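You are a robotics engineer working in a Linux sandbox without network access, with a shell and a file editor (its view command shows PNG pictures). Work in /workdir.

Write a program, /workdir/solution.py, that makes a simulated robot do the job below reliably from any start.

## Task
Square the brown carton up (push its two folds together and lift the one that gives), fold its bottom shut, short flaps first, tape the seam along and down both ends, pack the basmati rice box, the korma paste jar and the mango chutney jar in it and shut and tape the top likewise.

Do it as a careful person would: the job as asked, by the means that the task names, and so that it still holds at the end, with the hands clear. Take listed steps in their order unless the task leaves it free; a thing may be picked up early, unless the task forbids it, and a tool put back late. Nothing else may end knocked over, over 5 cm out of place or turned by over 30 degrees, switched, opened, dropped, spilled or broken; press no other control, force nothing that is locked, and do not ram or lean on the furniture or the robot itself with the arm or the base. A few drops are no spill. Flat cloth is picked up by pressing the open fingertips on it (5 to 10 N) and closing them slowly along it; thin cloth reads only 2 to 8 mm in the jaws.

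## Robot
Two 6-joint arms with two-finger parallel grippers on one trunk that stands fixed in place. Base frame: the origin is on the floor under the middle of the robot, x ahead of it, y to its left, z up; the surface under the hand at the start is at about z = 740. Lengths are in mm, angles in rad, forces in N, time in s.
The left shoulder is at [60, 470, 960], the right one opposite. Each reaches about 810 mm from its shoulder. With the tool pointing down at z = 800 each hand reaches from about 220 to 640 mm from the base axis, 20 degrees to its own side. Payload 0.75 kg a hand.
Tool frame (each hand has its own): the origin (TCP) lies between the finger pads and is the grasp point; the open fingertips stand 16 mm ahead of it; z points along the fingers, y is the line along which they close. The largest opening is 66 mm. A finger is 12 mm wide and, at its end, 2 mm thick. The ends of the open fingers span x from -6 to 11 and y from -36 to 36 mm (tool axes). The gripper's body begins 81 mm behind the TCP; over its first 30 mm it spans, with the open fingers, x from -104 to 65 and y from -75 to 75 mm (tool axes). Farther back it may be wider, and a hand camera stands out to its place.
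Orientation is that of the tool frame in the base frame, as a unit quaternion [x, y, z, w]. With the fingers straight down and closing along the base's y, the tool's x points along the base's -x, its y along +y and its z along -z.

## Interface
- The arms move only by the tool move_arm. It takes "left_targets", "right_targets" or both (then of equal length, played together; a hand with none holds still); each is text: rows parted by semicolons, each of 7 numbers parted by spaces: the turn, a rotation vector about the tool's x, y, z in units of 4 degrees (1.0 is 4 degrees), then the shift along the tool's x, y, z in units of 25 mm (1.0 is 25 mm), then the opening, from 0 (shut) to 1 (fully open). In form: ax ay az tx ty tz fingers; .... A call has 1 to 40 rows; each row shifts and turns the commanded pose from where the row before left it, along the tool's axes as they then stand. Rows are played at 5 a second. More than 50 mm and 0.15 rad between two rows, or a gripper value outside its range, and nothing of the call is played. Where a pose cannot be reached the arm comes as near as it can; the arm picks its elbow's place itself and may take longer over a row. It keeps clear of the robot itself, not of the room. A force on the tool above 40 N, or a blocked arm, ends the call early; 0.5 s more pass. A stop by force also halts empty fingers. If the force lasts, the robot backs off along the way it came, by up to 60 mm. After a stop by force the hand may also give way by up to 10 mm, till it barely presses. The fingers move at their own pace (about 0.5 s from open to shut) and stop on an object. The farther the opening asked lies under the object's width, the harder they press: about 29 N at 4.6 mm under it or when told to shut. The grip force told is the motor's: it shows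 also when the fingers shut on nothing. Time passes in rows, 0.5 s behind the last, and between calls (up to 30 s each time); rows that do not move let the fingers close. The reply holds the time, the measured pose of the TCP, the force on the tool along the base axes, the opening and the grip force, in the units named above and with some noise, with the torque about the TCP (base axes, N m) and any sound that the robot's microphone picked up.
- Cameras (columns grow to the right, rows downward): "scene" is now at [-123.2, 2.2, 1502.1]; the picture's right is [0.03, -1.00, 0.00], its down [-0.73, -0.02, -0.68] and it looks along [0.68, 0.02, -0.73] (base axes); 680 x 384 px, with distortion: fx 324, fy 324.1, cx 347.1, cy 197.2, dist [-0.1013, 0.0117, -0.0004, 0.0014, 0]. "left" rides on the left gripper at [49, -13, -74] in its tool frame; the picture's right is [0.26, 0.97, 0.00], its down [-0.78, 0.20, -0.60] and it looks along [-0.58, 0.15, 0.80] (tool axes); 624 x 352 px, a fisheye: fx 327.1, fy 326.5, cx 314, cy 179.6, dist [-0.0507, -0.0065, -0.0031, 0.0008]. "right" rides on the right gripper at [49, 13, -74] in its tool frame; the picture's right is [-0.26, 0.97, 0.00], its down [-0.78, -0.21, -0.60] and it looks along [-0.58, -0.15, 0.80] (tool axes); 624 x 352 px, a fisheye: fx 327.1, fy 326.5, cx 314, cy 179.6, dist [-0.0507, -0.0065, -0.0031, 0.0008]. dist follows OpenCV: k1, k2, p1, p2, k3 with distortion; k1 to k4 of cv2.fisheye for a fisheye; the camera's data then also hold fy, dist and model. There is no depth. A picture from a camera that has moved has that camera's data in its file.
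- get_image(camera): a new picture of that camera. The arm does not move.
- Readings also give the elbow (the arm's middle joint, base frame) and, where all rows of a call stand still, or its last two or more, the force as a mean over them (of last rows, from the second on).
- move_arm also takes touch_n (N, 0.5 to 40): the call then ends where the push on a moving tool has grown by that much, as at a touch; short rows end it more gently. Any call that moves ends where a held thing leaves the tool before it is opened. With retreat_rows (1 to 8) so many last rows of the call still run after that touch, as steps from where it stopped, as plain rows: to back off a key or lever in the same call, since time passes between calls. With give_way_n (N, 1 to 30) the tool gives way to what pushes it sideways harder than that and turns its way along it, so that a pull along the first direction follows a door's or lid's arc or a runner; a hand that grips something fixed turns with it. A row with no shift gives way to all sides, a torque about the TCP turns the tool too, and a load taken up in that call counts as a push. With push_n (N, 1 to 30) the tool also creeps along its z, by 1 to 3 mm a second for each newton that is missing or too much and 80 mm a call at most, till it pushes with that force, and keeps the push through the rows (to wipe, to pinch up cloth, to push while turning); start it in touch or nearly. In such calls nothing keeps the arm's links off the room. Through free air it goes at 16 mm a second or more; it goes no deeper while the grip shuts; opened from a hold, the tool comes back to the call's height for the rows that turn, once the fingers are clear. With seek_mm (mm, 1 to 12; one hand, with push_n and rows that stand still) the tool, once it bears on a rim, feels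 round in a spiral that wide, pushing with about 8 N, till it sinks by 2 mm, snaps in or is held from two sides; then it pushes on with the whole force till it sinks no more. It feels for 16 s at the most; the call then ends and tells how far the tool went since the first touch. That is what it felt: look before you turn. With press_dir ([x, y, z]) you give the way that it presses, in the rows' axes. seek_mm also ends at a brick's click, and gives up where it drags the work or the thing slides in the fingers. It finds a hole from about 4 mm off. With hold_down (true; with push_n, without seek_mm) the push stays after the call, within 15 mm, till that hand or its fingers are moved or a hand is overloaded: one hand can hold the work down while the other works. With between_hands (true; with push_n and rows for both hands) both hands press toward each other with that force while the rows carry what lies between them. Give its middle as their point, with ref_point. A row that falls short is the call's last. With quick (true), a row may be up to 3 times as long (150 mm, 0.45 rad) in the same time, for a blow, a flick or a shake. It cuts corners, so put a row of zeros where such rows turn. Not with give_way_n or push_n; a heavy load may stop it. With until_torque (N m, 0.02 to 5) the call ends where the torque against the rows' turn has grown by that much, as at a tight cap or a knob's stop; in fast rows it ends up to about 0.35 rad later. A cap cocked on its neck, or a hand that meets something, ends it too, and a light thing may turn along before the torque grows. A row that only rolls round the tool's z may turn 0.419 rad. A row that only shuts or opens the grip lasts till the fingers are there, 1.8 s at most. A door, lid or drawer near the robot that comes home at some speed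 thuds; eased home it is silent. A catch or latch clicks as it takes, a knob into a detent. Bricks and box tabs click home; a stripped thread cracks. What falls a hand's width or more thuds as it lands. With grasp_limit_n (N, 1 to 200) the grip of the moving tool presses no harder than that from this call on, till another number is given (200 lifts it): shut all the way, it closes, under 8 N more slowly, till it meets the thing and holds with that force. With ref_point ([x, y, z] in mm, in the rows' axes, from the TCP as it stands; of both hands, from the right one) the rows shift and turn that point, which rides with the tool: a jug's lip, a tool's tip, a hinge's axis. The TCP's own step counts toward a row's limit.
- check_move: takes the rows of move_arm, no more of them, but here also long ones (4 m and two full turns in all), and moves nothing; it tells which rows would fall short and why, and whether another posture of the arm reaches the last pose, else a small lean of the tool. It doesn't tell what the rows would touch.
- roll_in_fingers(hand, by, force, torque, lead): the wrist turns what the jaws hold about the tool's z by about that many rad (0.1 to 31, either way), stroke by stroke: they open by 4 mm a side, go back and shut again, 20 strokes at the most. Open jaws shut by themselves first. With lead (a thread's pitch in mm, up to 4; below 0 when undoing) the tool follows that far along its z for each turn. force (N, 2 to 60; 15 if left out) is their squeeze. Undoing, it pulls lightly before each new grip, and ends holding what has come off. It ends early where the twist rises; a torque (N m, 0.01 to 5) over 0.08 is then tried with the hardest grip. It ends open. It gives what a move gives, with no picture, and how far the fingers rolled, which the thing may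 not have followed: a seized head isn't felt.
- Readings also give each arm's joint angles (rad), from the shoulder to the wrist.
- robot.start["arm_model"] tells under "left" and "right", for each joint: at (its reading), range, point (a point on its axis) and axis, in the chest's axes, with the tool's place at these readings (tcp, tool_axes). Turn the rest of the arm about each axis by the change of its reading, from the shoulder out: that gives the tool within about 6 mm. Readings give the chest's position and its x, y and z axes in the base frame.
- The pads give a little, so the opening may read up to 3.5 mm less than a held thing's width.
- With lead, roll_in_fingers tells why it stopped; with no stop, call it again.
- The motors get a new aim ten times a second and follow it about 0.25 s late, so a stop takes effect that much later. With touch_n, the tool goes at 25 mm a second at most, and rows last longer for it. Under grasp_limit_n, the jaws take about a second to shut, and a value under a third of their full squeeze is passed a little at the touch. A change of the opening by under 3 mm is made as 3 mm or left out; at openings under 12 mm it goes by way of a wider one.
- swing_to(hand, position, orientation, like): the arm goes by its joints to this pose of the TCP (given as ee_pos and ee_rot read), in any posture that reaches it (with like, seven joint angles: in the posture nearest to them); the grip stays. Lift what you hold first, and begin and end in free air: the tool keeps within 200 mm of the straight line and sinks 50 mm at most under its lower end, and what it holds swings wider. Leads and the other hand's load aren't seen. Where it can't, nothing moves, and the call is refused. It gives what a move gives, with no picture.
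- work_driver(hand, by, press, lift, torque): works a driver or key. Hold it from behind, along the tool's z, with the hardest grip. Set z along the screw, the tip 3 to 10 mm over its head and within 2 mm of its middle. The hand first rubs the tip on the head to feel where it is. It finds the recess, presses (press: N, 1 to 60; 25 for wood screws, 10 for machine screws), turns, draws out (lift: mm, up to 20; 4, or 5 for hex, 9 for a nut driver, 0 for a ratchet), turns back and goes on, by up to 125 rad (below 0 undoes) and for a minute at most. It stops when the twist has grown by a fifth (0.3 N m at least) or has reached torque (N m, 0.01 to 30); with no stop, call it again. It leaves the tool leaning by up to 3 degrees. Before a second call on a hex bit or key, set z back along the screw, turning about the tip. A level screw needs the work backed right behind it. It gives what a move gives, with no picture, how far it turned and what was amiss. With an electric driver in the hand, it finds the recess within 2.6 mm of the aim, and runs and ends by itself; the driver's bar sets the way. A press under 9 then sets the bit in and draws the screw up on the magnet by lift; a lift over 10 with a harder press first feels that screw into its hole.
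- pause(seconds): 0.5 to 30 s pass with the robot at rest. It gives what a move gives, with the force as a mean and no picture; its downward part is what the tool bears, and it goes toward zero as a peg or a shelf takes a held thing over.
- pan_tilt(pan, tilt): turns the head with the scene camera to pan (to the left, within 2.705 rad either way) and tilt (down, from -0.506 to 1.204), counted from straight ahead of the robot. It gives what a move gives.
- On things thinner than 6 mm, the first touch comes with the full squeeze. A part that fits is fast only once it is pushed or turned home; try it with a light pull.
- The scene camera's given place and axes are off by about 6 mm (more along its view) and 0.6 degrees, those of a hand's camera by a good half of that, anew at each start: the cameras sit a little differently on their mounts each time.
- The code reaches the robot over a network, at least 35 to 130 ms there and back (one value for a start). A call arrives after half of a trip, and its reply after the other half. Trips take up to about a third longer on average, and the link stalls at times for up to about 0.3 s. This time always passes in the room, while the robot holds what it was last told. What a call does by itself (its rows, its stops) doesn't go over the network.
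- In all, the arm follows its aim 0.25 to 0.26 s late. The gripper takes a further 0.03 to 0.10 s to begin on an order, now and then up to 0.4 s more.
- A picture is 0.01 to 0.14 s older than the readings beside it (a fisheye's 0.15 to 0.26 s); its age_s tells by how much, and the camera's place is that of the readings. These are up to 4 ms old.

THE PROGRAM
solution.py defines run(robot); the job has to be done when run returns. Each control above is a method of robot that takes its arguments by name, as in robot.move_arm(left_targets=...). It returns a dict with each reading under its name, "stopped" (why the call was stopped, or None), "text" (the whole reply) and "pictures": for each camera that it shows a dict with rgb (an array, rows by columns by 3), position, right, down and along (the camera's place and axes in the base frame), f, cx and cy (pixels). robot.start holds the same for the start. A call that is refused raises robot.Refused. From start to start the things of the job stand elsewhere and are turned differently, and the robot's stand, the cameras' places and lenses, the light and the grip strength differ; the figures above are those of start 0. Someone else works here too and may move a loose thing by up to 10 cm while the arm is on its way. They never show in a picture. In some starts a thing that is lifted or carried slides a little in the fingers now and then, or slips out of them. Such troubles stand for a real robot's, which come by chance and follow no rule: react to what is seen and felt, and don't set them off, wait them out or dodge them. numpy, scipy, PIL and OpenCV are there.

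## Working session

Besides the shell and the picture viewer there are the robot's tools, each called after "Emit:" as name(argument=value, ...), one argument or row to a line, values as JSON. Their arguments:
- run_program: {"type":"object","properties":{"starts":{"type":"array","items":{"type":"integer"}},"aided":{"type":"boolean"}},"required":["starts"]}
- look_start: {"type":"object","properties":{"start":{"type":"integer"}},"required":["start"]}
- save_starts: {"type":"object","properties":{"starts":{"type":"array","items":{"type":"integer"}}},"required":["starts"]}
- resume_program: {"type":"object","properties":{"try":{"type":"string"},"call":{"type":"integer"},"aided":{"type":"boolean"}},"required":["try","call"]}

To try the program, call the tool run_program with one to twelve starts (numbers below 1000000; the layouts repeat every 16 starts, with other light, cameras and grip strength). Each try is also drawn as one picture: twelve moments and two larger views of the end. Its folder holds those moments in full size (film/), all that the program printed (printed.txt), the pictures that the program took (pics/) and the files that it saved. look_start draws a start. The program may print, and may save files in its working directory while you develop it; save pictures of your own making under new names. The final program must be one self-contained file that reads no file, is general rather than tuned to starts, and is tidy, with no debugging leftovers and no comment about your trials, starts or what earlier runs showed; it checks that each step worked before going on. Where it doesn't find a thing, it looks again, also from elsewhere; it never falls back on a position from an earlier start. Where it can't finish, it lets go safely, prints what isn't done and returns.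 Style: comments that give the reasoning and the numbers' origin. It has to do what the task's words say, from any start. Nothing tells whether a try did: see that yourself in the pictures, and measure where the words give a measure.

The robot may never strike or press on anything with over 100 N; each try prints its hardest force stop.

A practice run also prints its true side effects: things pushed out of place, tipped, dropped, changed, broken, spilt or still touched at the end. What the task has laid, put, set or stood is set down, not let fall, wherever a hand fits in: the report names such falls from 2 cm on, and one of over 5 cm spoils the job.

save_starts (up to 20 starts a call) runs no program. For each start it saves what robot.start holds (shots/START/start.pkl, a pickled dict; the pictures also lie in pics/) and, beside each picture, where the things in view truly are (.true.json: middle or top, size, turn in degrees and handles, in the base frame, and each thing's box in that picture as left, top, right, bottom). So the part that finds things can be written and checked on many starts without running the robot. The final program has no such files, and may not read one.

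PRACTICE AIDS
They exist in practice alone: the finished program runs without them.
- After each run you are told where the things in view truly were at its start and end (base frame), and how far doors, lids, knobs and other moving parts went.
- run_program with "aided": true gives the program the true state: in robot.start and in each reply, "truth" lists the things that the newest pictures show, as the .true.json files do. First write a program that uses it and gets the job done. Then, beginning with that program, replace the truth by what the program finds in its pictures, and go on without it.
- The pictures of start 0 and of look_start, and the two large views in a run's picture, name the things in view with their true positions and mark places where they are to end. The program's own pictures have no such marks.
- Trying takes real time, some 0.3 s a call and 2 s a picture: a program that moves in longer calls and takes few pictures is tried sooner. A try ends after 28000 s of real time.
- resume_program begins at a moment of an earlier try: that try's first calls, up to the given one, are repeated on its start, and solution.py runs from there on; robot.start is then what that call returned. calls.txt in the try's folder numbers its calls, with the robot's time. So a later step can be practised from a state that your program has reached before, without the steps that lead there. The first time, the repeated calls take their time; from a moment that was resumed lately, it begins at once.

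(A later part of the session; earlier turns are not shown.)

```bash
cd /workdir && wc -l src/*.py dev/*.py && cat bld st sl && cat dev/over.py
```

```text
   105 src/a_head.py
   265 src/b_arms.py
    38 src/c_model.py
   134 src/d1_camera.py
   218 src/d2_things.py
   133 src/d3_carton.py
   105 src/d4_eyes.py
   797 src/e_job.py
    23 dev/e.py
   100 dev/geo.py
   110 dev/lib.py
    98 dev/lib0.py
   147 dev/over.py
   262 dev/steps.py
    14 dev/x1.py
     8 dev/x_film.py
    25 dev/x_open.py
  2582 total
#!/usr/bin/env python3
# bld [eyes=truth] [last=N] [loud=i:level,...] [from=run@call] [x=extra.py] [final]
import sys,glob,os,py_compile
a=dict(x.split('=',1) if '=' in x else (x,1) for x in sys.argv[1:])
src=''.join(open(f).read() for f in sorted(glob.glob('/workdir/src/*.py')))
if 'final' not in a:
    res=None
    if 'from' in a:
        r,c=a['from'].split('@'); res=(os.path.basename(sorted(glob.glob(f'/workdir/runs/{r}*'))[0]),int(c))
    loud={int(k):int(v) for k,v in (x.split(':') for x in a.get('loud','').split(',') if x)}
    src+=f"\nRESUME={res!r}; EYES={a.get('eyes','truth')!r}; LAST={int(a.get('last',99))}; LOUD={loud!r}\n"+open('/workdir/dev/over.py').read()
    if 'x' in a: src+=open(a['x']).read()
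open('/workdir/solution.py','w').write(src); py_compile.compile('/workdir/solution.py',doraise=True)
#!/bin/bash
# st [run] : last step and failure of each start
n=${1:-$(ls /workdir/runs | sort | tail -1 | cut -c1-3)}
for d in $(ls -d /workdir/runs/${n}_* | sort -V); do echo "## $(basename $d) $(grep '^== ' $d/log.txt | tail -1)"; grep 'Setback\|GiveUp\|Error\|MOVED\|thud\|^!!' $d/log.txt | grep -v raise| cut -c1-150; done
#!/bin/bash
# sl start step [laststep] [run]: log of these steps
n=${4:-$(ls /workdir/runs | sort | tail -1 | cut -c1-3)}
awk -v a=$2 -v b=${3:-$2} '/^== [0-9]/{f=($2>=a&&$2<=b)} f' /workdir/runs/${n}_start$1/log.txt | grep -v '^  File\|^Trace\|^ *$\|^    [a-z]' | sed 's/\[ \+/[/g; s/  \+/ /g; s/ lw=90//; s/ t0//; s/ w0.0//g' | cut -c1-${W:-165}

# ---------------- development overlay ----------------
import os, pickle, sys, traceback, time
np.set_printoptions(precision=1, suppress=True, linewidth=220)
TRUTH = {}; FRESH = set(); N = [0]
def _short(n): return n.replace('brown carton ', '')
_call = Arms.call
def call(self, control, **k):
    N[0] += 1
    try: r = _call(self, control, **k)
    except Setback:
        N[0] -= 1; raise
    if control in ('get_image', 'move_arm') and r.get('truth'): FRESH.clear()
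    for t in r.get('truth', []):
        TRUTH[_short(t['name'])] = t
        if control in ('get_image', 'move_arm'): FRESH.add(_short(t['name']))
    for l in r['text'].split('\n'):
        if not l.startswith(('time', 'left_', 'right_', 'chest', 'head pan', 'taken', 'stops so far', 'left joints allow', 'right joints allow', 'heard: rip')) or 'snap' in l or 'thud' in l: print(f'    >>[{N[0]}]', l[:250])
    if control == 'get_image':
        c = k['camera']; os.makedirs('p', exist_ok=True); p = r['pictures'][c]
        pickle.dump((p, r.get('truth'), {a: v for a, v in self.reply.items() if a not in ('pictures', 'truth')}, dict(NOTE)), open(f'p/{N[0]:03d}{c[0]}.pkl', 'wb'))
    elif VERBOSE[0] and control in ('move_arm', 'swing_to'):
        hs = [h for h in HANDS if h + '_targets' in k or k.get('hand') == h]
        print(f'  [{N[0]}]', *[f'{h[0]} {self.measured(h).p.round().astype(int)} e{(self.measured(h).p - self.aim[h].p).round().astype(int)} F{self.force(h).round().astype(int)} w{self.width(h)} |' for h in hs], brief() if control == 'move_arm' else '')
        if VERBOSE[0] > 1: NOTE['what'] = 'film'; self.call('get_image', camera='scene')
    return r
Arms.call = call
VERBOSE = [0]; NOTE = {}
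WALLS = ('left', 'right', 'front', 'back')
def angles(all=False):
    return ' '.join(''.join(w[0] for w in k.split()) + f"={TRUTH[k]['now']:.0f}" for k in sorted(FRESH) if 'now' in TRUTH[k] and 1.5 < abs(TRUTH[k]['now']) and (k == "left wall" or not 88 < TRUTH[k]["now"] < 92) and k not in ('back wall', 'right wall'))
def brief():
    try: c = true_carton(TRUTH, FRESH, JOB[0].carton)
    except Exception: c = None
    return (f"({c.frame.c[0]:.0f},{c.frame.c[1]:.0f}) {wrap(c.frame.psi):.0f} t{NOTE['tilt']:.0f} " if c else '') + angles()
def true_carton(T, fresh, guess=None):
    sh = next((f(T[k]['now']) for k, f in (('left wall', lambda a: a), ('right wall', lambda a: a), ('back wall', lambda a: 180 - a)) if k in fresh and 'now' in T[k]), T['left wall']['now'] if 'left wall' in T else guess.shear if guess else 90)
    d = vec(-sin(sh), -cos(sh), 0)
    mid = {'front': -76.75 * d, 'back': 76.75 * d, 'left': 111.75 * Y, 'right': -111.75 * Y}
    if sh < 60:
        o = -75 * d; n = vec(-cos(sh), sin(sh), 0); e = 3.5 * X
        mid = {'front': o, 'back': -o - e, 'left': 110 * Y - e, 'right': -110 * Y}
    A, B = [], []
    for s in WALLS:
        k = 'brown carton' if s == 'front' else s + ' wall'
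        if k in fresh: A.append(mid[s]); B.append(T[k]['centre'])
        for end, z in (('bottom', -1), ('top', 1)):
            k = f'{s} {end} flap'
            if k in fresh: A.append(mid[s] + z * Z * (51 if s in ('front', 'back') else 47)); B.append(T[k]['pivot'])
    if 'brown carton' in fresh and 'inside' in fresh:
        C = vec(*T['brown carton']['centre']); y = heading(T['brown carton']['yaw']); y = y * np.sign(y @ (guess.frame.u if guess else Y))
        A += [mid['front'] + vec(-76.5, 0, -45), mid['front'] + 100 * Y]; B += [T['inside']['top'], C + 100 * y]
    if len(A) < 3: return None
    A, B = np.array(A), np.array(B, float); R = Rotation.align_vectors(B - B.mean(0), A - A.mean(0))[0].as_matrix(); c = B.mean(0) - R @ A.mean(0)
    st = max(((LYING, -R[2, 0]), (ON_SIDE, R[2, 0]), (UPRIGHT, R[2, 2]), (BOTTOM_UP, -R[2, 2]), ('end', abs(R[2, 1]))), key=lambda x: x[1])
    if st[0] == LYING: c = c + R @ mid['front']
    flaps = tuple(T[k]['now'] if k in T else (guess.flaps[i] if guess else 0) for i, k in enumerate(f'{s} {e} flap' for e in ('bottom', 'top') for s in WALLS))
    out = Carton(st[0], Frame(c, bearing(R[:, 1]) - 90), sh, flaps); NOTE['tilt'] = np.degrees(np.arccos(min(1, st[1]))); NOTE['z'] = c[2]
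    return out
def tell(c): return f'{c.stance} {c.frame.c[:2]} psi {wrap(c.frame.psi):.1f} sh {c.shear:.0f} flaps {np.round(c.flaps).astype(int)}'
TNAME = {RICE: 'basmati rice box', KORMA: 'korma paste jar', MANGO: 'mango chutney jar'}
def true_gun(T):
    g = T['red tape gun']; return Frame(g['centre'], g['yaw'])
def true_roller(T, axes):
    g = T['red tape gun']; C = vec(*g['centre']); e = unit(C - g['handles'][0]); up = -(axes @ turn(Y, -GUN_LEAN))[:, 2]
    gz = unit(up - e * (e @ up)); gx = turn(gz, -10.36) @ e
    return C + 138 * gx - 55 * np.cross(gz, gx)
class TruthEyes:
    def __init__(s, arms): s.arms = arms
    def pic(s, cam, what, **k): NOTE.clear(); NOTE.update(what=what, **k); return s.arms.call('get_image', camera=cam)
    def calibrate(s):
        a = s.arms; a.call('pan_tilt', pan=-0.04, tilt=0.88)
        for l, r in (((340, 70, 870), (340, -190, 870)), ((430, 190, 860), (450, -400, 860))):
            g = {'left': fingers_at('left', vec(*l), Y, 20, 90), 'right': fingers_at('right', vec(*r), -Y, 20, -90)}
            a.swing({h: p.shifted(60 * Z) for h, p in g.items()}); a.glide(g, rest=2); s.pic('scene', 'calib')
        for h in HANDS: a.put_at(h, HOME[h])
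    def flat_carton(s): return s.carton(Carton(LYING, LYING_AT, 2, (0,) * 8))
    def carton(s, guess):
        s.pic('scene', 'carton', guess=(guess.stance, guess.frame.c, guess.frame.psi, guess.shear, guess.flaps)); c = true_carton(TRUTH, FRESH, guess); n = N[0]
        for cam in ('right', 'left'):
            if c is None or (guess.shear < 80 and not FRESH & {'left wall', 'right wall', 'back wall'}):
                had = set(FRESH); s.pic(cam, 'extra'); FRESH.update(had); c = true_carton(TRUTH, FRESH, guess)
        if c is not None: pickle.dump((c.stance, c.frame.c, c.frame.psi, c.shear, c.flaps, NOTE['tilt'], NOTE['z']), open(f'p/{n:03d}.true', 'wb'))
        if c is None: print('   no carton in truth', FRESH); return guess
        print(f'   [{N[0]}]', tell(c), f"tilt {NOTE['tilt']:.0f} z {NOTE['z']:.0f}", '' if c.stance == guess.stance else 'WRONG STANCE')
        if c.stance != guess.stance: raise GiveUp('stance')
        return c
    def goods(s):
        s.pic('scene', 'goods'); return {n: Good(level(TRUTH[t]['centre']), TRUTH[t]['yaw']) for n, t in TNAME.items() if t in TRUTH}
    def good_under_hand(s, name, good):
        s.pic('left', 'good', name=name, guess=(good.p, good.yaw)); t = TRUTH[TNAME[name]]; print('    ', name, t['centre'], t['yaw'], t.get('tilt'), 'was', good.p[:2])
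        return Good(level(t['centre']), t['yaw'])
    def room(s, name, goods):
        star = TRUTH['gold star']['centre'] if 'gold star' in TRUTH else (395, 245, 0); print('   star', star if 'gold star' in TRUTH else None)
        D = [(g.p + a * heading(g.yaw), 27) for n, g in goods.items() if n != name for a in ((-30, 0, 30) if n == RICE else (0,))] + [(level(star), 30)]
        D += [(level(star) + vec(-65 + i * 62, 61 + 31 * i + j * 62, 0), 15) for i in range(2) for j in range(3)] + [(level(star) + vec(90 + 20 * i, 25 + j * 20, 0), 22) for j in range(8) for i in range(3)] + [(level(star) + vec(235, 150 + j * 40, 0), 30) for j in range(7)]
        return lambda P: np.minimum(np.min([np.linalg.norm(P - c, axis=1) - r for c, r in D], 0), P[:, 0] - (star[0] - 215) + 10)
    def gun(s):
        s.pic('scene', 'gun')
        if 'red tape gun' not in FRESH:
            s.arms.put_at('right', Pose(vec(400, -500, 1020), DOWN)); s.pic('right', 'gun')
        return true_gun(TRUTH)
    def gun_under_hand(s, gun):
        g = handle_in(View(s.pic('right', 'gun hover', guess=(gun.c, gun.psi))['pictures']['right']), gun)
        print('   handle', None if g is None else (gun.local(g.at(-17, -47, 0)), round(g.psi - gun.psi, 1)))
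        return g or gun
    def tape_on(s, carton):
        a, f = s.arms, carton.frame; pose = within_reach('right', Pose(f.at(-205, -15, HINGE[carton.stance] + 60), turn(Z, f.psi + 90) @ DOWN, 1))
        a.swing({'right': pose}); a.glide({'right': pose}, rest=1); s.pic('right', 'far end', guess=(carton.stance, f.c, f.psi)); a.put_at('right', HOME['right'])
    def roller(s, guess):
        s.pic('scene', 'roller', guess=guess); m = s.arms.measured('right')
        if 'red tape gun' not in FRESH: print('   gun not in truth'); return guess
        r = m.axes.T @ (true_roller(TRUTH, m.axes) - m.p); print(f'   [{N[0]}] roller', turn(Y, GUN_LEAN) @ r, JOB[0].carton.frame.local(m.p + m.axes @ r)); return r
if EYES == "truth": Eyes = TruthEyes
import warnings; warnings.simplefilter("ignore")
JOB = []
def save(job, i):
    os.makedirs('state', exist_ok=True); a = job.arms
    st = dict(job={k: v for k, v in vars(job).items() if k not in ('arms', 'eyes')}, aim=a.aim, eyes={k: v for k, v in vars(job.eyes).items() if k != 'arms'}, i=i, T=TRUTH, reply={k: v for k, v in a.reply.items() if k != 'pictures'})
    import io
    class P(pickle.Pickler):
        def reducer_override(s, o):
            if type(o).__name__ in ('Pose', 'Carton', 'Good'): return dict, ({'_t': type(o).__name__, 'a': tuple(o)},)
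            if type(o).__name__ == 'Frame': return dict, ({'_t': 'Frame', 'a': (o.c, o.psi)},)
            return NotImplemented
    P(open(f'state/{N[0]}.pkl', 'wb')).dump(st)
def revive(o):
    if isinstance(o, dict): return globals()[o['_t']](*map(revive, o['a'])) if '_t' in o else {k: revive(v) for k, v in o.items()}
    if type(o) in (list, tuple): return type(o)(map(revive, o))
    return o
def run(robot):
    old = sys.stdout; sys.stdout = open('log.txt', 'w', buffering=1)
    try:
        job = Job(robot); JOB.append(job); first = 0
        if RESUME:
            st = revive(pickle.load(open(f'/workdir/runs/{RESUME[0]}/state/{RESUME[1]}.pkl', 'rb')))
            vars(job).update(st['job']); job.arms.aim = st['aim']; vars(job.eyes).update(st['eyes']); first = st['i']; TRUTH.update(st['T']); N[0] = RESUME[1]; job.arms.reply = st['reply']
        for i in range(first, min(LAST + 1, len(Job.STEPS))):
            save(job, i); VERBOSE[0] = LOUD.get(i, 1); print(f'== {i} {Job.STEPS[i]} @{N[0]} t={job.arms.reply["time"]:.0f} real {time.time() - T0:.0f}')
            getattr(job, Job.STEPS[i])()
        save(job, i + 1); print('== done @', N[0], f'real {time.time() - T0:.0f}')
    except Exception:
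        print(''.join(traceback.format_exc().splitlines(True)[-14:]).replace('~', '').replace('^', ''))
        try: NOTE['what'] = 'film'; job.arms.call('get_image', camera='scene')
        except Exception: pass
    sys.stdout = old
T0 = time.time()
```

```bash
cd /workdir && cat src/a_head.py src/b_arms.py src/c_model.py
```

```text
"""Squares the brown carton, shuts and tapes its bottom, packs it, and shuts and tapes its top.

Lengths are in mm and angles in degrees, in the robot's base frame.
"""
from collections import Counter, namedtuple
from contextlib import suppress

import cv2
import numpy as np
from scipy import ndimage, optimize
from scipy.spatial.transform import Rotation

X, Y, Z = np.eye(3)
HANDS = ("left", "right")
SIDE = {"left": 1, "right": -1}
TABLE = 740.0


class Setback(Exception):
    """A step did not go as planned; the job lets go, looks again and goes on from what it sees."""


class Slip(Setback):
    """Something that the jaws held has left them."""


class GiveUp(Exception):
    """The job cannot be carried on."""


# ------------------------------------------------------------------------------------------------
# Geometry
# ------------------------------------------------------------------------------------------------

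def vec(*numbers):
    return np.array(numbers, float)


def norm(v):
    return float(np.linalg.norm(v))


def unit(v):
    return np.asarray(v, float) / np.linalg.norm(v)


def level(v):
    return vec(v[0], v[1], 0)


def sin(degrees):
    return np.sin(np.radians(degrees))


def cos(degrees):
    return np.cos(np.radians(degrees))


def heading(degrees):
    return vec(cos(degrees), sin(degrees), 0)


def bearing(v):
    return float(np.degrees(np.arctan2(v[1], v[0])))


def wrap(degrees, period=360):
    return (degrees + period / 2) % period - period / 2


def turn(axis, degrees):
    return Rotation.from_rotvec(unit(axis) * np.radians(degrees)).as_matrix()


def angle_between(first, second):
    return float(np.degrees(Rotation.from_matrix(first.T @ second).magnitude()))


def tool_axes(fingers, jaws):
    """The tool's axes with its fingers along one direction, closing as nearly as may be along another."""
    z = unit(fingers)
    y = unit(jaws - z * (jaws @ z))
    return np.column_stack([np.cross(y, z), y, z])


class Frame:
    """A place on the table. w points along the bearing psi and u a quarter turn to the left of it.

    For the carton, u runs along its long walls toward the left hand's end, w away from the robot.
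    """

    def __init__(self, centre, psi):
        self.c, self.psi = level(centre), float(psi)
        self.w, self.u = heading(psi), heading(psi + 90)

    def at(self, u, w, z):
        return self.c + u * self.u + w * self.w + z * Z

    def local(self, point):
        d = point - self.c
        return vec(d @ self.u, d @ self.w, d[2])

    def near(self, other, mm, degrees):
        return norm(self.c - other.c) <= mm and abs(wrap(self.psi - other.psi)) <= degrees


# ------------------------------------------------------------------------------------------------
# The arms
# ------------------------------------------------------------------------------------------------

# Sizes from robot.start["arm_model"]. The upper arm is cranked by 60 mm over its 300 mm.
SHOULDER = {h: vec(60, 470 * SIDE[h], 960) for h in HANDS}
UPPER_ARM, FOREARM, WRIST_TO_TCP = 305.9, 300.0, 199.7
CRANK = np.degrees(np.arctan2(60, 300))
JOINT_LOW = vec(-172, -102, 4, -172, -103, -173)
JOINT_HIGH = vec(172, 69.5, 176, 172, 124, 173)
# From shoulder to wrist. A straighter arm magnifies its joints' friction till the robot stops it for force.
STRETCH, FULL_STRETCH = 575, 597
TIP = 16             # the fingertips stand this far ahead of the TCP
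OPENING = 66
DOWN = tool_axes(-Z, Y)


class Pose(namedtuple("Pose", "p axes grip", defaults=[None])):
    """The TCP's place, the tool's axes and the opening (0 to 1; None leaves it as it is)."""

    def shifted(self, step):
        return self._replace(p=self.p + step)

    def gripping(self, grip):
        return self._replace(grip=grip)


# Straight ahead of each shoulder the arms hide nothing of the work from the head's camera.
HOME = {h: Pose(vec(300, 470 * SIDE[h], 1060), DOWN) for h in HANDS}


def stretch(hand, pose):
    return norm(pose.p - WRIST_TO_TCP * pose.axes[:, 2] - SHOULDER[hand])


def joints_for(hand, pose):
    """Waist, shoulder, elbow, roll, pitch and twist for a pose, with the elbow up; None if too far."""
    d = pose.p - WRIST_TO_TCP * pose.axes[:, 2] - SHOULDER[hand]
    length = norm(d)
    if length > FULL_STRETCH:
        return None
    ahead = unit(level(d))
    side = np.cross(Z, ahead)
    rise = np.arctan2(d[2], d @ ahead) + np.arccos(
        (UPPER_ARM ** 2 + length ** 2 - FOREARM ** 2) / (2 * UPPER_ARM * length))
    fore = unit(d - UPPER_ARM * (ahead * np.cos(rise) + Z * np.sin(rise)))
    shoulder = 90 - np.degrees(rise) - CRANK
    elbow = 90 - np.degrees(np.arctan2(fore[2], fore @ ahead)) - shoulder
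    _, y, z = pose.axes.T
    up = np.cross(fore, side)
    roll = np.arctan2(z @ side, -(z @ up))
    hinge = side * np.cos(roll) + up * np.sin(roll)
    pitch = np.arccos(np.clip(fore @ z, -1, 1))
    twist = np.arctan2(np.cross(hinge, y) @ z, hinge @ y)
    return vec(bearing(ahead), shoulder, elbow, *np.degrees([roll, pitch, twist]))


def pose_for(hand, joints):
    waist, shoulder, elbow, roll, pitch, twist = joints
    ahead, side = heading(waist), heading(waist + 90)
    upper = ahead * sin(shoulder + CRANK) + Z * cos(shoulder + CRANK)
    fore = ahead * sin(shoulder + elbow) + Z * cos(shoulder + elbow)
    up = np.cross(fore, side)
    z = fore * cos(pitch) + (side * sin(roll) - up * cos(roll)) * sin(pitch)
    hinge = side * cos(roll) + up * sin(roll)
    y = hinge * cos(twist) + np.cross(z, hinge) * sin(twist)
    return Pose(SHOULDER[hand] + UPPER_ARM * upper + FOREARM * fore + WRIST_TO_TCP * z, tool_axes(z, y))


def within_reach(hand, pose, axis=None, limit=STRETCH):
    """The pose, leaned about its TCP (about the given axis, else toward the shoulder) till the arm reaches it."""
    if axis is None:
        axis = np.cross(pose.axes[:, 2], SHOULDER[hand] - pose.p)
    for degrees in range(60):
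        leaned = min((pose._replace(axes=turn(axis, sign * degrees) @ pose.axes) for sign in (1, -1)),
                     key=lambda option: stretch(hand, option))
        if stretch(hand, leaned) <= limit and joints_for(hand, leaned)[1] <= 66:
            return leaned
    raise Setback(f"the {hand} hand cannot reach {pose.p.round()}")


def either_way(hand, pose, twist):
    """The jaws grip alike after half a turn: the way round that leaves the last joint nearer to twist."""
    def miss(option):
        return abs(joints_for(hand, within_reach(hand, option))[5] - twist)
    return min((pose, pose._replace(axes=pose.axes @ turn(Z, 180))), key=miss)


def fingers_at(hand, tip, outward, lean, camera, grip=0):
    """Fingertips at a point, the wrist leaned outward, the hand's camera turned from there by so many degrees."""
    x = turn(Z, camera) @ outward
    axes = turn(np.cross(Z, outward), lean) @ tool_axes(-Z, np.cross(-Z, x))
    return within_reach(hand, Pose(tip - TIP * axes[:, 2], axes, grip))


def overreach(hand, point, force):
    """How far beyond a point the soft arm must aim to push on it with a force (N).

    The waist gives about 0.75 degrees per N m and shoulder and elbow a third of that; along the
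    arm only the wrist gives.
    """
    out = level(point - SHOULDER[hand])
    lever = out @ out / 1000
    ahead = unit(out)
    side = np.cross(Z, ahead)
    return (side * (force @ side) * (0.013 * lever + 0.3) + ahead * (force @ ahead) * 0.3
            + Z * force[2] * (0.0045 * lever + 0.2))


class Arms:
    """Moves the arms by absolute poses. The robot takes steps from its last aim, so that is kept here."""

    def __init__(self, robot):
        self.robot, self.reply = robot, robot.start
        self.aim = {h: self.measured(h).gripping(min(1, self.width(h) / OPENING)) for h in HANDS}
        self.heard = ""

    def call(self, control, **arguments):
        try:
            reply = getattr(self.robot, control)(**arguments)
        except self.robot.Refused as refusal:
            raise Setback(f"{control} was refused: {refusal}") from None
        if "left_ee_pos" in reply:
            self.reply = reply
        self.heard += " ".join(line for line in reply["text"].splitlines() if line.startswith("heard"))
        return reply

    def measured(self, hand):
        return Pose(vec(*self.reply[hand + "_ee_pos"]), Rotation.from_quat(self.reply[hand + "_ee_rot"]).as_matrix())

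    def width(self, hand):
        return self.reply[hand + "_width"]

    def holds(self, hand):
        return self.aim[hand].grip == 0 and self.width(hand) > 1.5

    def force(self, hand):
        return vec(*self.reply[hand + "_contact_force"])

    def play(self, paths, **options):
        """Plays a pose a row for each hand. A call that ends early is a setback."""
        for hand, path in paths.items():
            joints = [joints_for(hand, pose) for pose in path]
            if any(q is None or (q < JOINT_LOW).any() or (q > JOINT_HIGH).any() for q in joints):
                raise Setback(f"the {hand} arm cannot follow its way to {path[-1].p.round()}")
        for first in range(0, max(map(len, paths.values())), 40):
            rows = {}
            for hand, path in paths.items():
                lines = []
                for pose in path[first:first + 40]:
                    last = self.aim[hand]
                    pose = pose.gripping(last.grip if pose.grip is None else pose.grip)
                    spin = np.degrees(Rotation.from_matrix(last.axes.T @ pose.axes).as_rotvec()) / 4
                    shift = last.axes.T @ (pose.p - last.p) / 25
                    lines.append(" ".join(f"{n:.4f}" for n in (*spin, *shift, pose.grip)))
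                    self.aim[hand] = pose
                rows[hand + "_targets"] = ";".join(lines)
            reply = self.call("move_arm", **rows, **options)
            if reply["stopped"] or "out of reach" in reply["text"] or "clear of" in reply["text"]:
                for hand in paths:
                    self.aim[hand] = self.measured(hand).gripping(self.aim[hand].grip)
                why = reply["stopped"] or "an arm fell short of its way"
                raise Slip(why) if "left the tool" in why else Setback(why)

    def glide(self, ways, step=30, spin=6, rest=0, **options):
        """Straight lines through each hand's pose or poses, the hands abreast, at most step mm and spin degrees a row."""
        ways = {h: [way] if isinstance(way, Pose) else way for h, way in ways.items()}
        paths = {h: [self.aim[h]] for h in ways}
        for goals in zip(*ways.values()):
            legs = [(paths[h][-1], goal) for h, goal in zip(ways, goals)]
            count = int(np.ceil(max(max(norm(b.p - a.p) / step, angle_between(a.axes, b.axes) / spin, 1)
                                    for a, b in legs)))
            for hand, (a, b) in zip(ways, legs):
                swing = Rotation.from_matrix(a.axes.T @ b.axes).as_rotvec()
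                paths[hand] += [Pose(a.p + (b.p - a.p) * t, a.axes @ Rotation.from_rotvec(swing * t).as_matrix(), b.grip)
                                for t in np.arange(1, count + 1) / count]
        self.play({h: path[1:] + path[-1:] * rest for h, path in paths.items()}, **options)

    def shift(self, steps, **options):
        self.glide({h: self.aim[h].shifted(step) for h, step in steps.items()}, **options)

    def raised(self, hand, height):
        """The hand's aim, straight up to at least this height, leaned if the arm needs that."""
        return within_reach(hand, self.aim[hand].shifted(Z * max(0, height - self.aim[hand].p[2])))

    def grip(self, openings):
        """Four still rows let the fingers get there."""
        self.glide({h: self.aim[h].gripping(opening) for h, opening in openings.items()}, rest=3)

    def let_go(self, openings):
        """Takes the sideways strain out of the arms first, or they would spring off and take a light thing along."""
        self.glide({h: [self.aim[h].shifted(level(self.measured(h).p - self.aim[h].p)).gripping(grip)
                        for grip in (self.aim[h].grip, opening)] for h, opening in openings.items()}, rest=3)

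    def swing(self, goals, step=42, spin=8):
        """Through free air by the joints, which takes a long turn of the tool the way round that the wrist allows."""
        ends = {h: (joints_for(h, self.aim[h]), joints_for(h, goal)) for h, goal in goals.items()}
        if any(q is None for pair in ends.values() for q in pair):
            raise Setback("a pose is out of reach")
        count = 1
        while True:
            paths = {h: [pose_for(h, a + (b - a) * t).gripping(goals[h].grip) for t in np.linspace(0, 1, count + 1)]
                     for h, (a, b) in ends.items()}
            if all(norm(b.p - a.p) < step and angle_between(a.axes, b.axes) < spin
                   for path in paths.values() for a, b in zip(path, path[1:])):
                return self.play({h: path[1:] for h, path in paths.items()})
            count += 1 + count // 6

    def put_at(self, hand, pose):
        """The robot's own joint move. Its aim is absolute, so it also mends ours after stops and pushes."""
        waist, shoulder, elbow, roll, pitch, twist = np.radians(joints_for(hand, pose))
        sign = -SIDE[hand]
        self.call("swing_to", hand=hand, position=pose.p.tolist(),
                  orientation=Rotation.from_matrix(pose.axes).as_quat().tolist(),
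                  like=[float(q) for q in (sign * waist, shoulder, 0, elbow, sign * roll, pitch, sign * twist)])
        self.aim[hand] = pose.gripping(self.aim[hand].grip)

    def settle(self, points, weights=(1, 1, 0), within=5):
        """Weight and friction leave the tool off its aim: move the aim by the miss. Friction swallows less than 5 mm."""
        for _ in range(2):
            misses = {h: (point - self.measured(h).p) * weights for h, point in points.items()}
            misses = {h: miss for h, miss in misses.items() if norm(miss) > within}
            if not misses:
                return
            self.shift(misses, step=8, rest=1)

    def set_down(self, heights):
        """Lowers hands, expected to meet the table at those readings, till they stop following their aim."""
        self.shift({h: Z * min(0, z + 9 - self.measured(h).p[2]) for h, z in heights.items()}, step=8, rest=1)
        sinking = list(heights)
        free = {h: self.force(h)[2] for h in heights}
        for _ in range(11):
            before = {h: self.measured(h).p[2] for h in sinking}
            self.shift({h: -4 * Z for h in sinking}, rest=1)
            borne = {h: self.force(h)[2] - max(free[h], 4) for h in sinking}
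            # Well above the table, a hand that stands still is more likely held by its joints' friction.
            sinking = [h for h in sinking if (borne[h] < 14 if before[h] > heights[h] + 13
                                              else borne[h] < 5 and before[h] - self.measured(h).p[2] > 1.5)]
            if not sinking:
                return
        raise Setback(f"the {sinking[0]} hand does not come down where the table should be")

    @staticmethod
    def aside(hand, pose, height):
        """A pose over the work and nearer to the hand's shoulder, where the tool can turn clear of the other hand."""
        p = pose.p + 110 * unit(level(SHOULDER[hand] - pose.p))
        return within_reach(hand, pose._replace(p=vec(p[0], p[1], max(p[2], height))))

    def come(self, goals, height):
        """From home to poses over the work, whose highest part the fingertips clear at the given height."""
        self.swing({h: self.aside(h, goal, height) for h, goal in goals.items()})
        self.glide({h: [within_reach(h, goal.shifted(Z * max(0, height - goal.p[2]))), goal]
                    for h, goal in goals.items()}, step=25, rest=1)

    def leave(self, hands, height):
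        """Straight up to the given height, aside and home."""
        ways = {}
        for hand in hands:
            over = self.raised(hand, height)
            ways[hand] = [over, self.aside(hand, over, height)]
        self.glide(ways, step=20)
        for hand in hands:
            self.put_at(hand, HOME[hand])


# ------------------------------------------------------------------------------------------------
# The things of the job, as measured
# ------------------------------------------------------------------------------------------------

HALF_LONG, HALF_SHORT, CARD = 110, 75, 3.5     # half the carton's inside, and the card's thickness
HALF_WALL, FLAP = 51, 76
SHORT_DROP = 4                                 # the short flaps hinge one card's thickness under the long ones
LYING, BOTTOM_UP, ON_SIDE, UPRIGHT = "lying", "bottom up", "on its side", "upright"
# Height of the upper long flaps' hinges: on its open top flaps, and on its shut bottom.
HINGE = {BOTTOM_UP: TABLE + 177, UPRIGHT: TABLE + 105}


class Carton(namedtuple("Carton", "stance frame shear flaps")):
    """Shear is the angle at the left fold: 2 when flat, 90 when square.

    Flaps are the bottom's left, right, front and back, then the top's: 0 in line with the wall,
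    90 shut. The frame is at the middle of the lowest wall when lying, else at the carton's middle.
    """


Good = namedtuple("Good", "p yaw")
RICE, KORMA, MANGO = "rice box", "korma jar", "mango jar"
GOODS = (RICE, KORMA, MANGO)
RICE_HALF, JAR_RADIUS, LID_RADIUS, GOOD_TOP = (52.5, 23), 27, 22, TABLE + 66


def discs(name, middle, yaw):
    """Middles of the jar-sized discs that cover a thing: the rice box counts as three in a row."""
    return [middle + along * heading(yaw) for along in ((-32, 0, 32) if name == RICE else (0,))]


# The tape gun lies on its side; in its frame, w runs from the handle toward the roller.
HANDLE_U, HANDLE_W, HANDLE_TOP = -17, (-156, -30), TABLE + 44
ROLL, NOSE = (10, 38), (-55, 138)              # (u, w) of the roll's axle and of the roller's
# The right hand holds the handle with its fingers leaned toward the roller, which is then here in the tool's axes.
GUN_LEAN = 45
ROLLER = turn(Y, -GUN_LEAN) @ vec(176, 42, 12)
```

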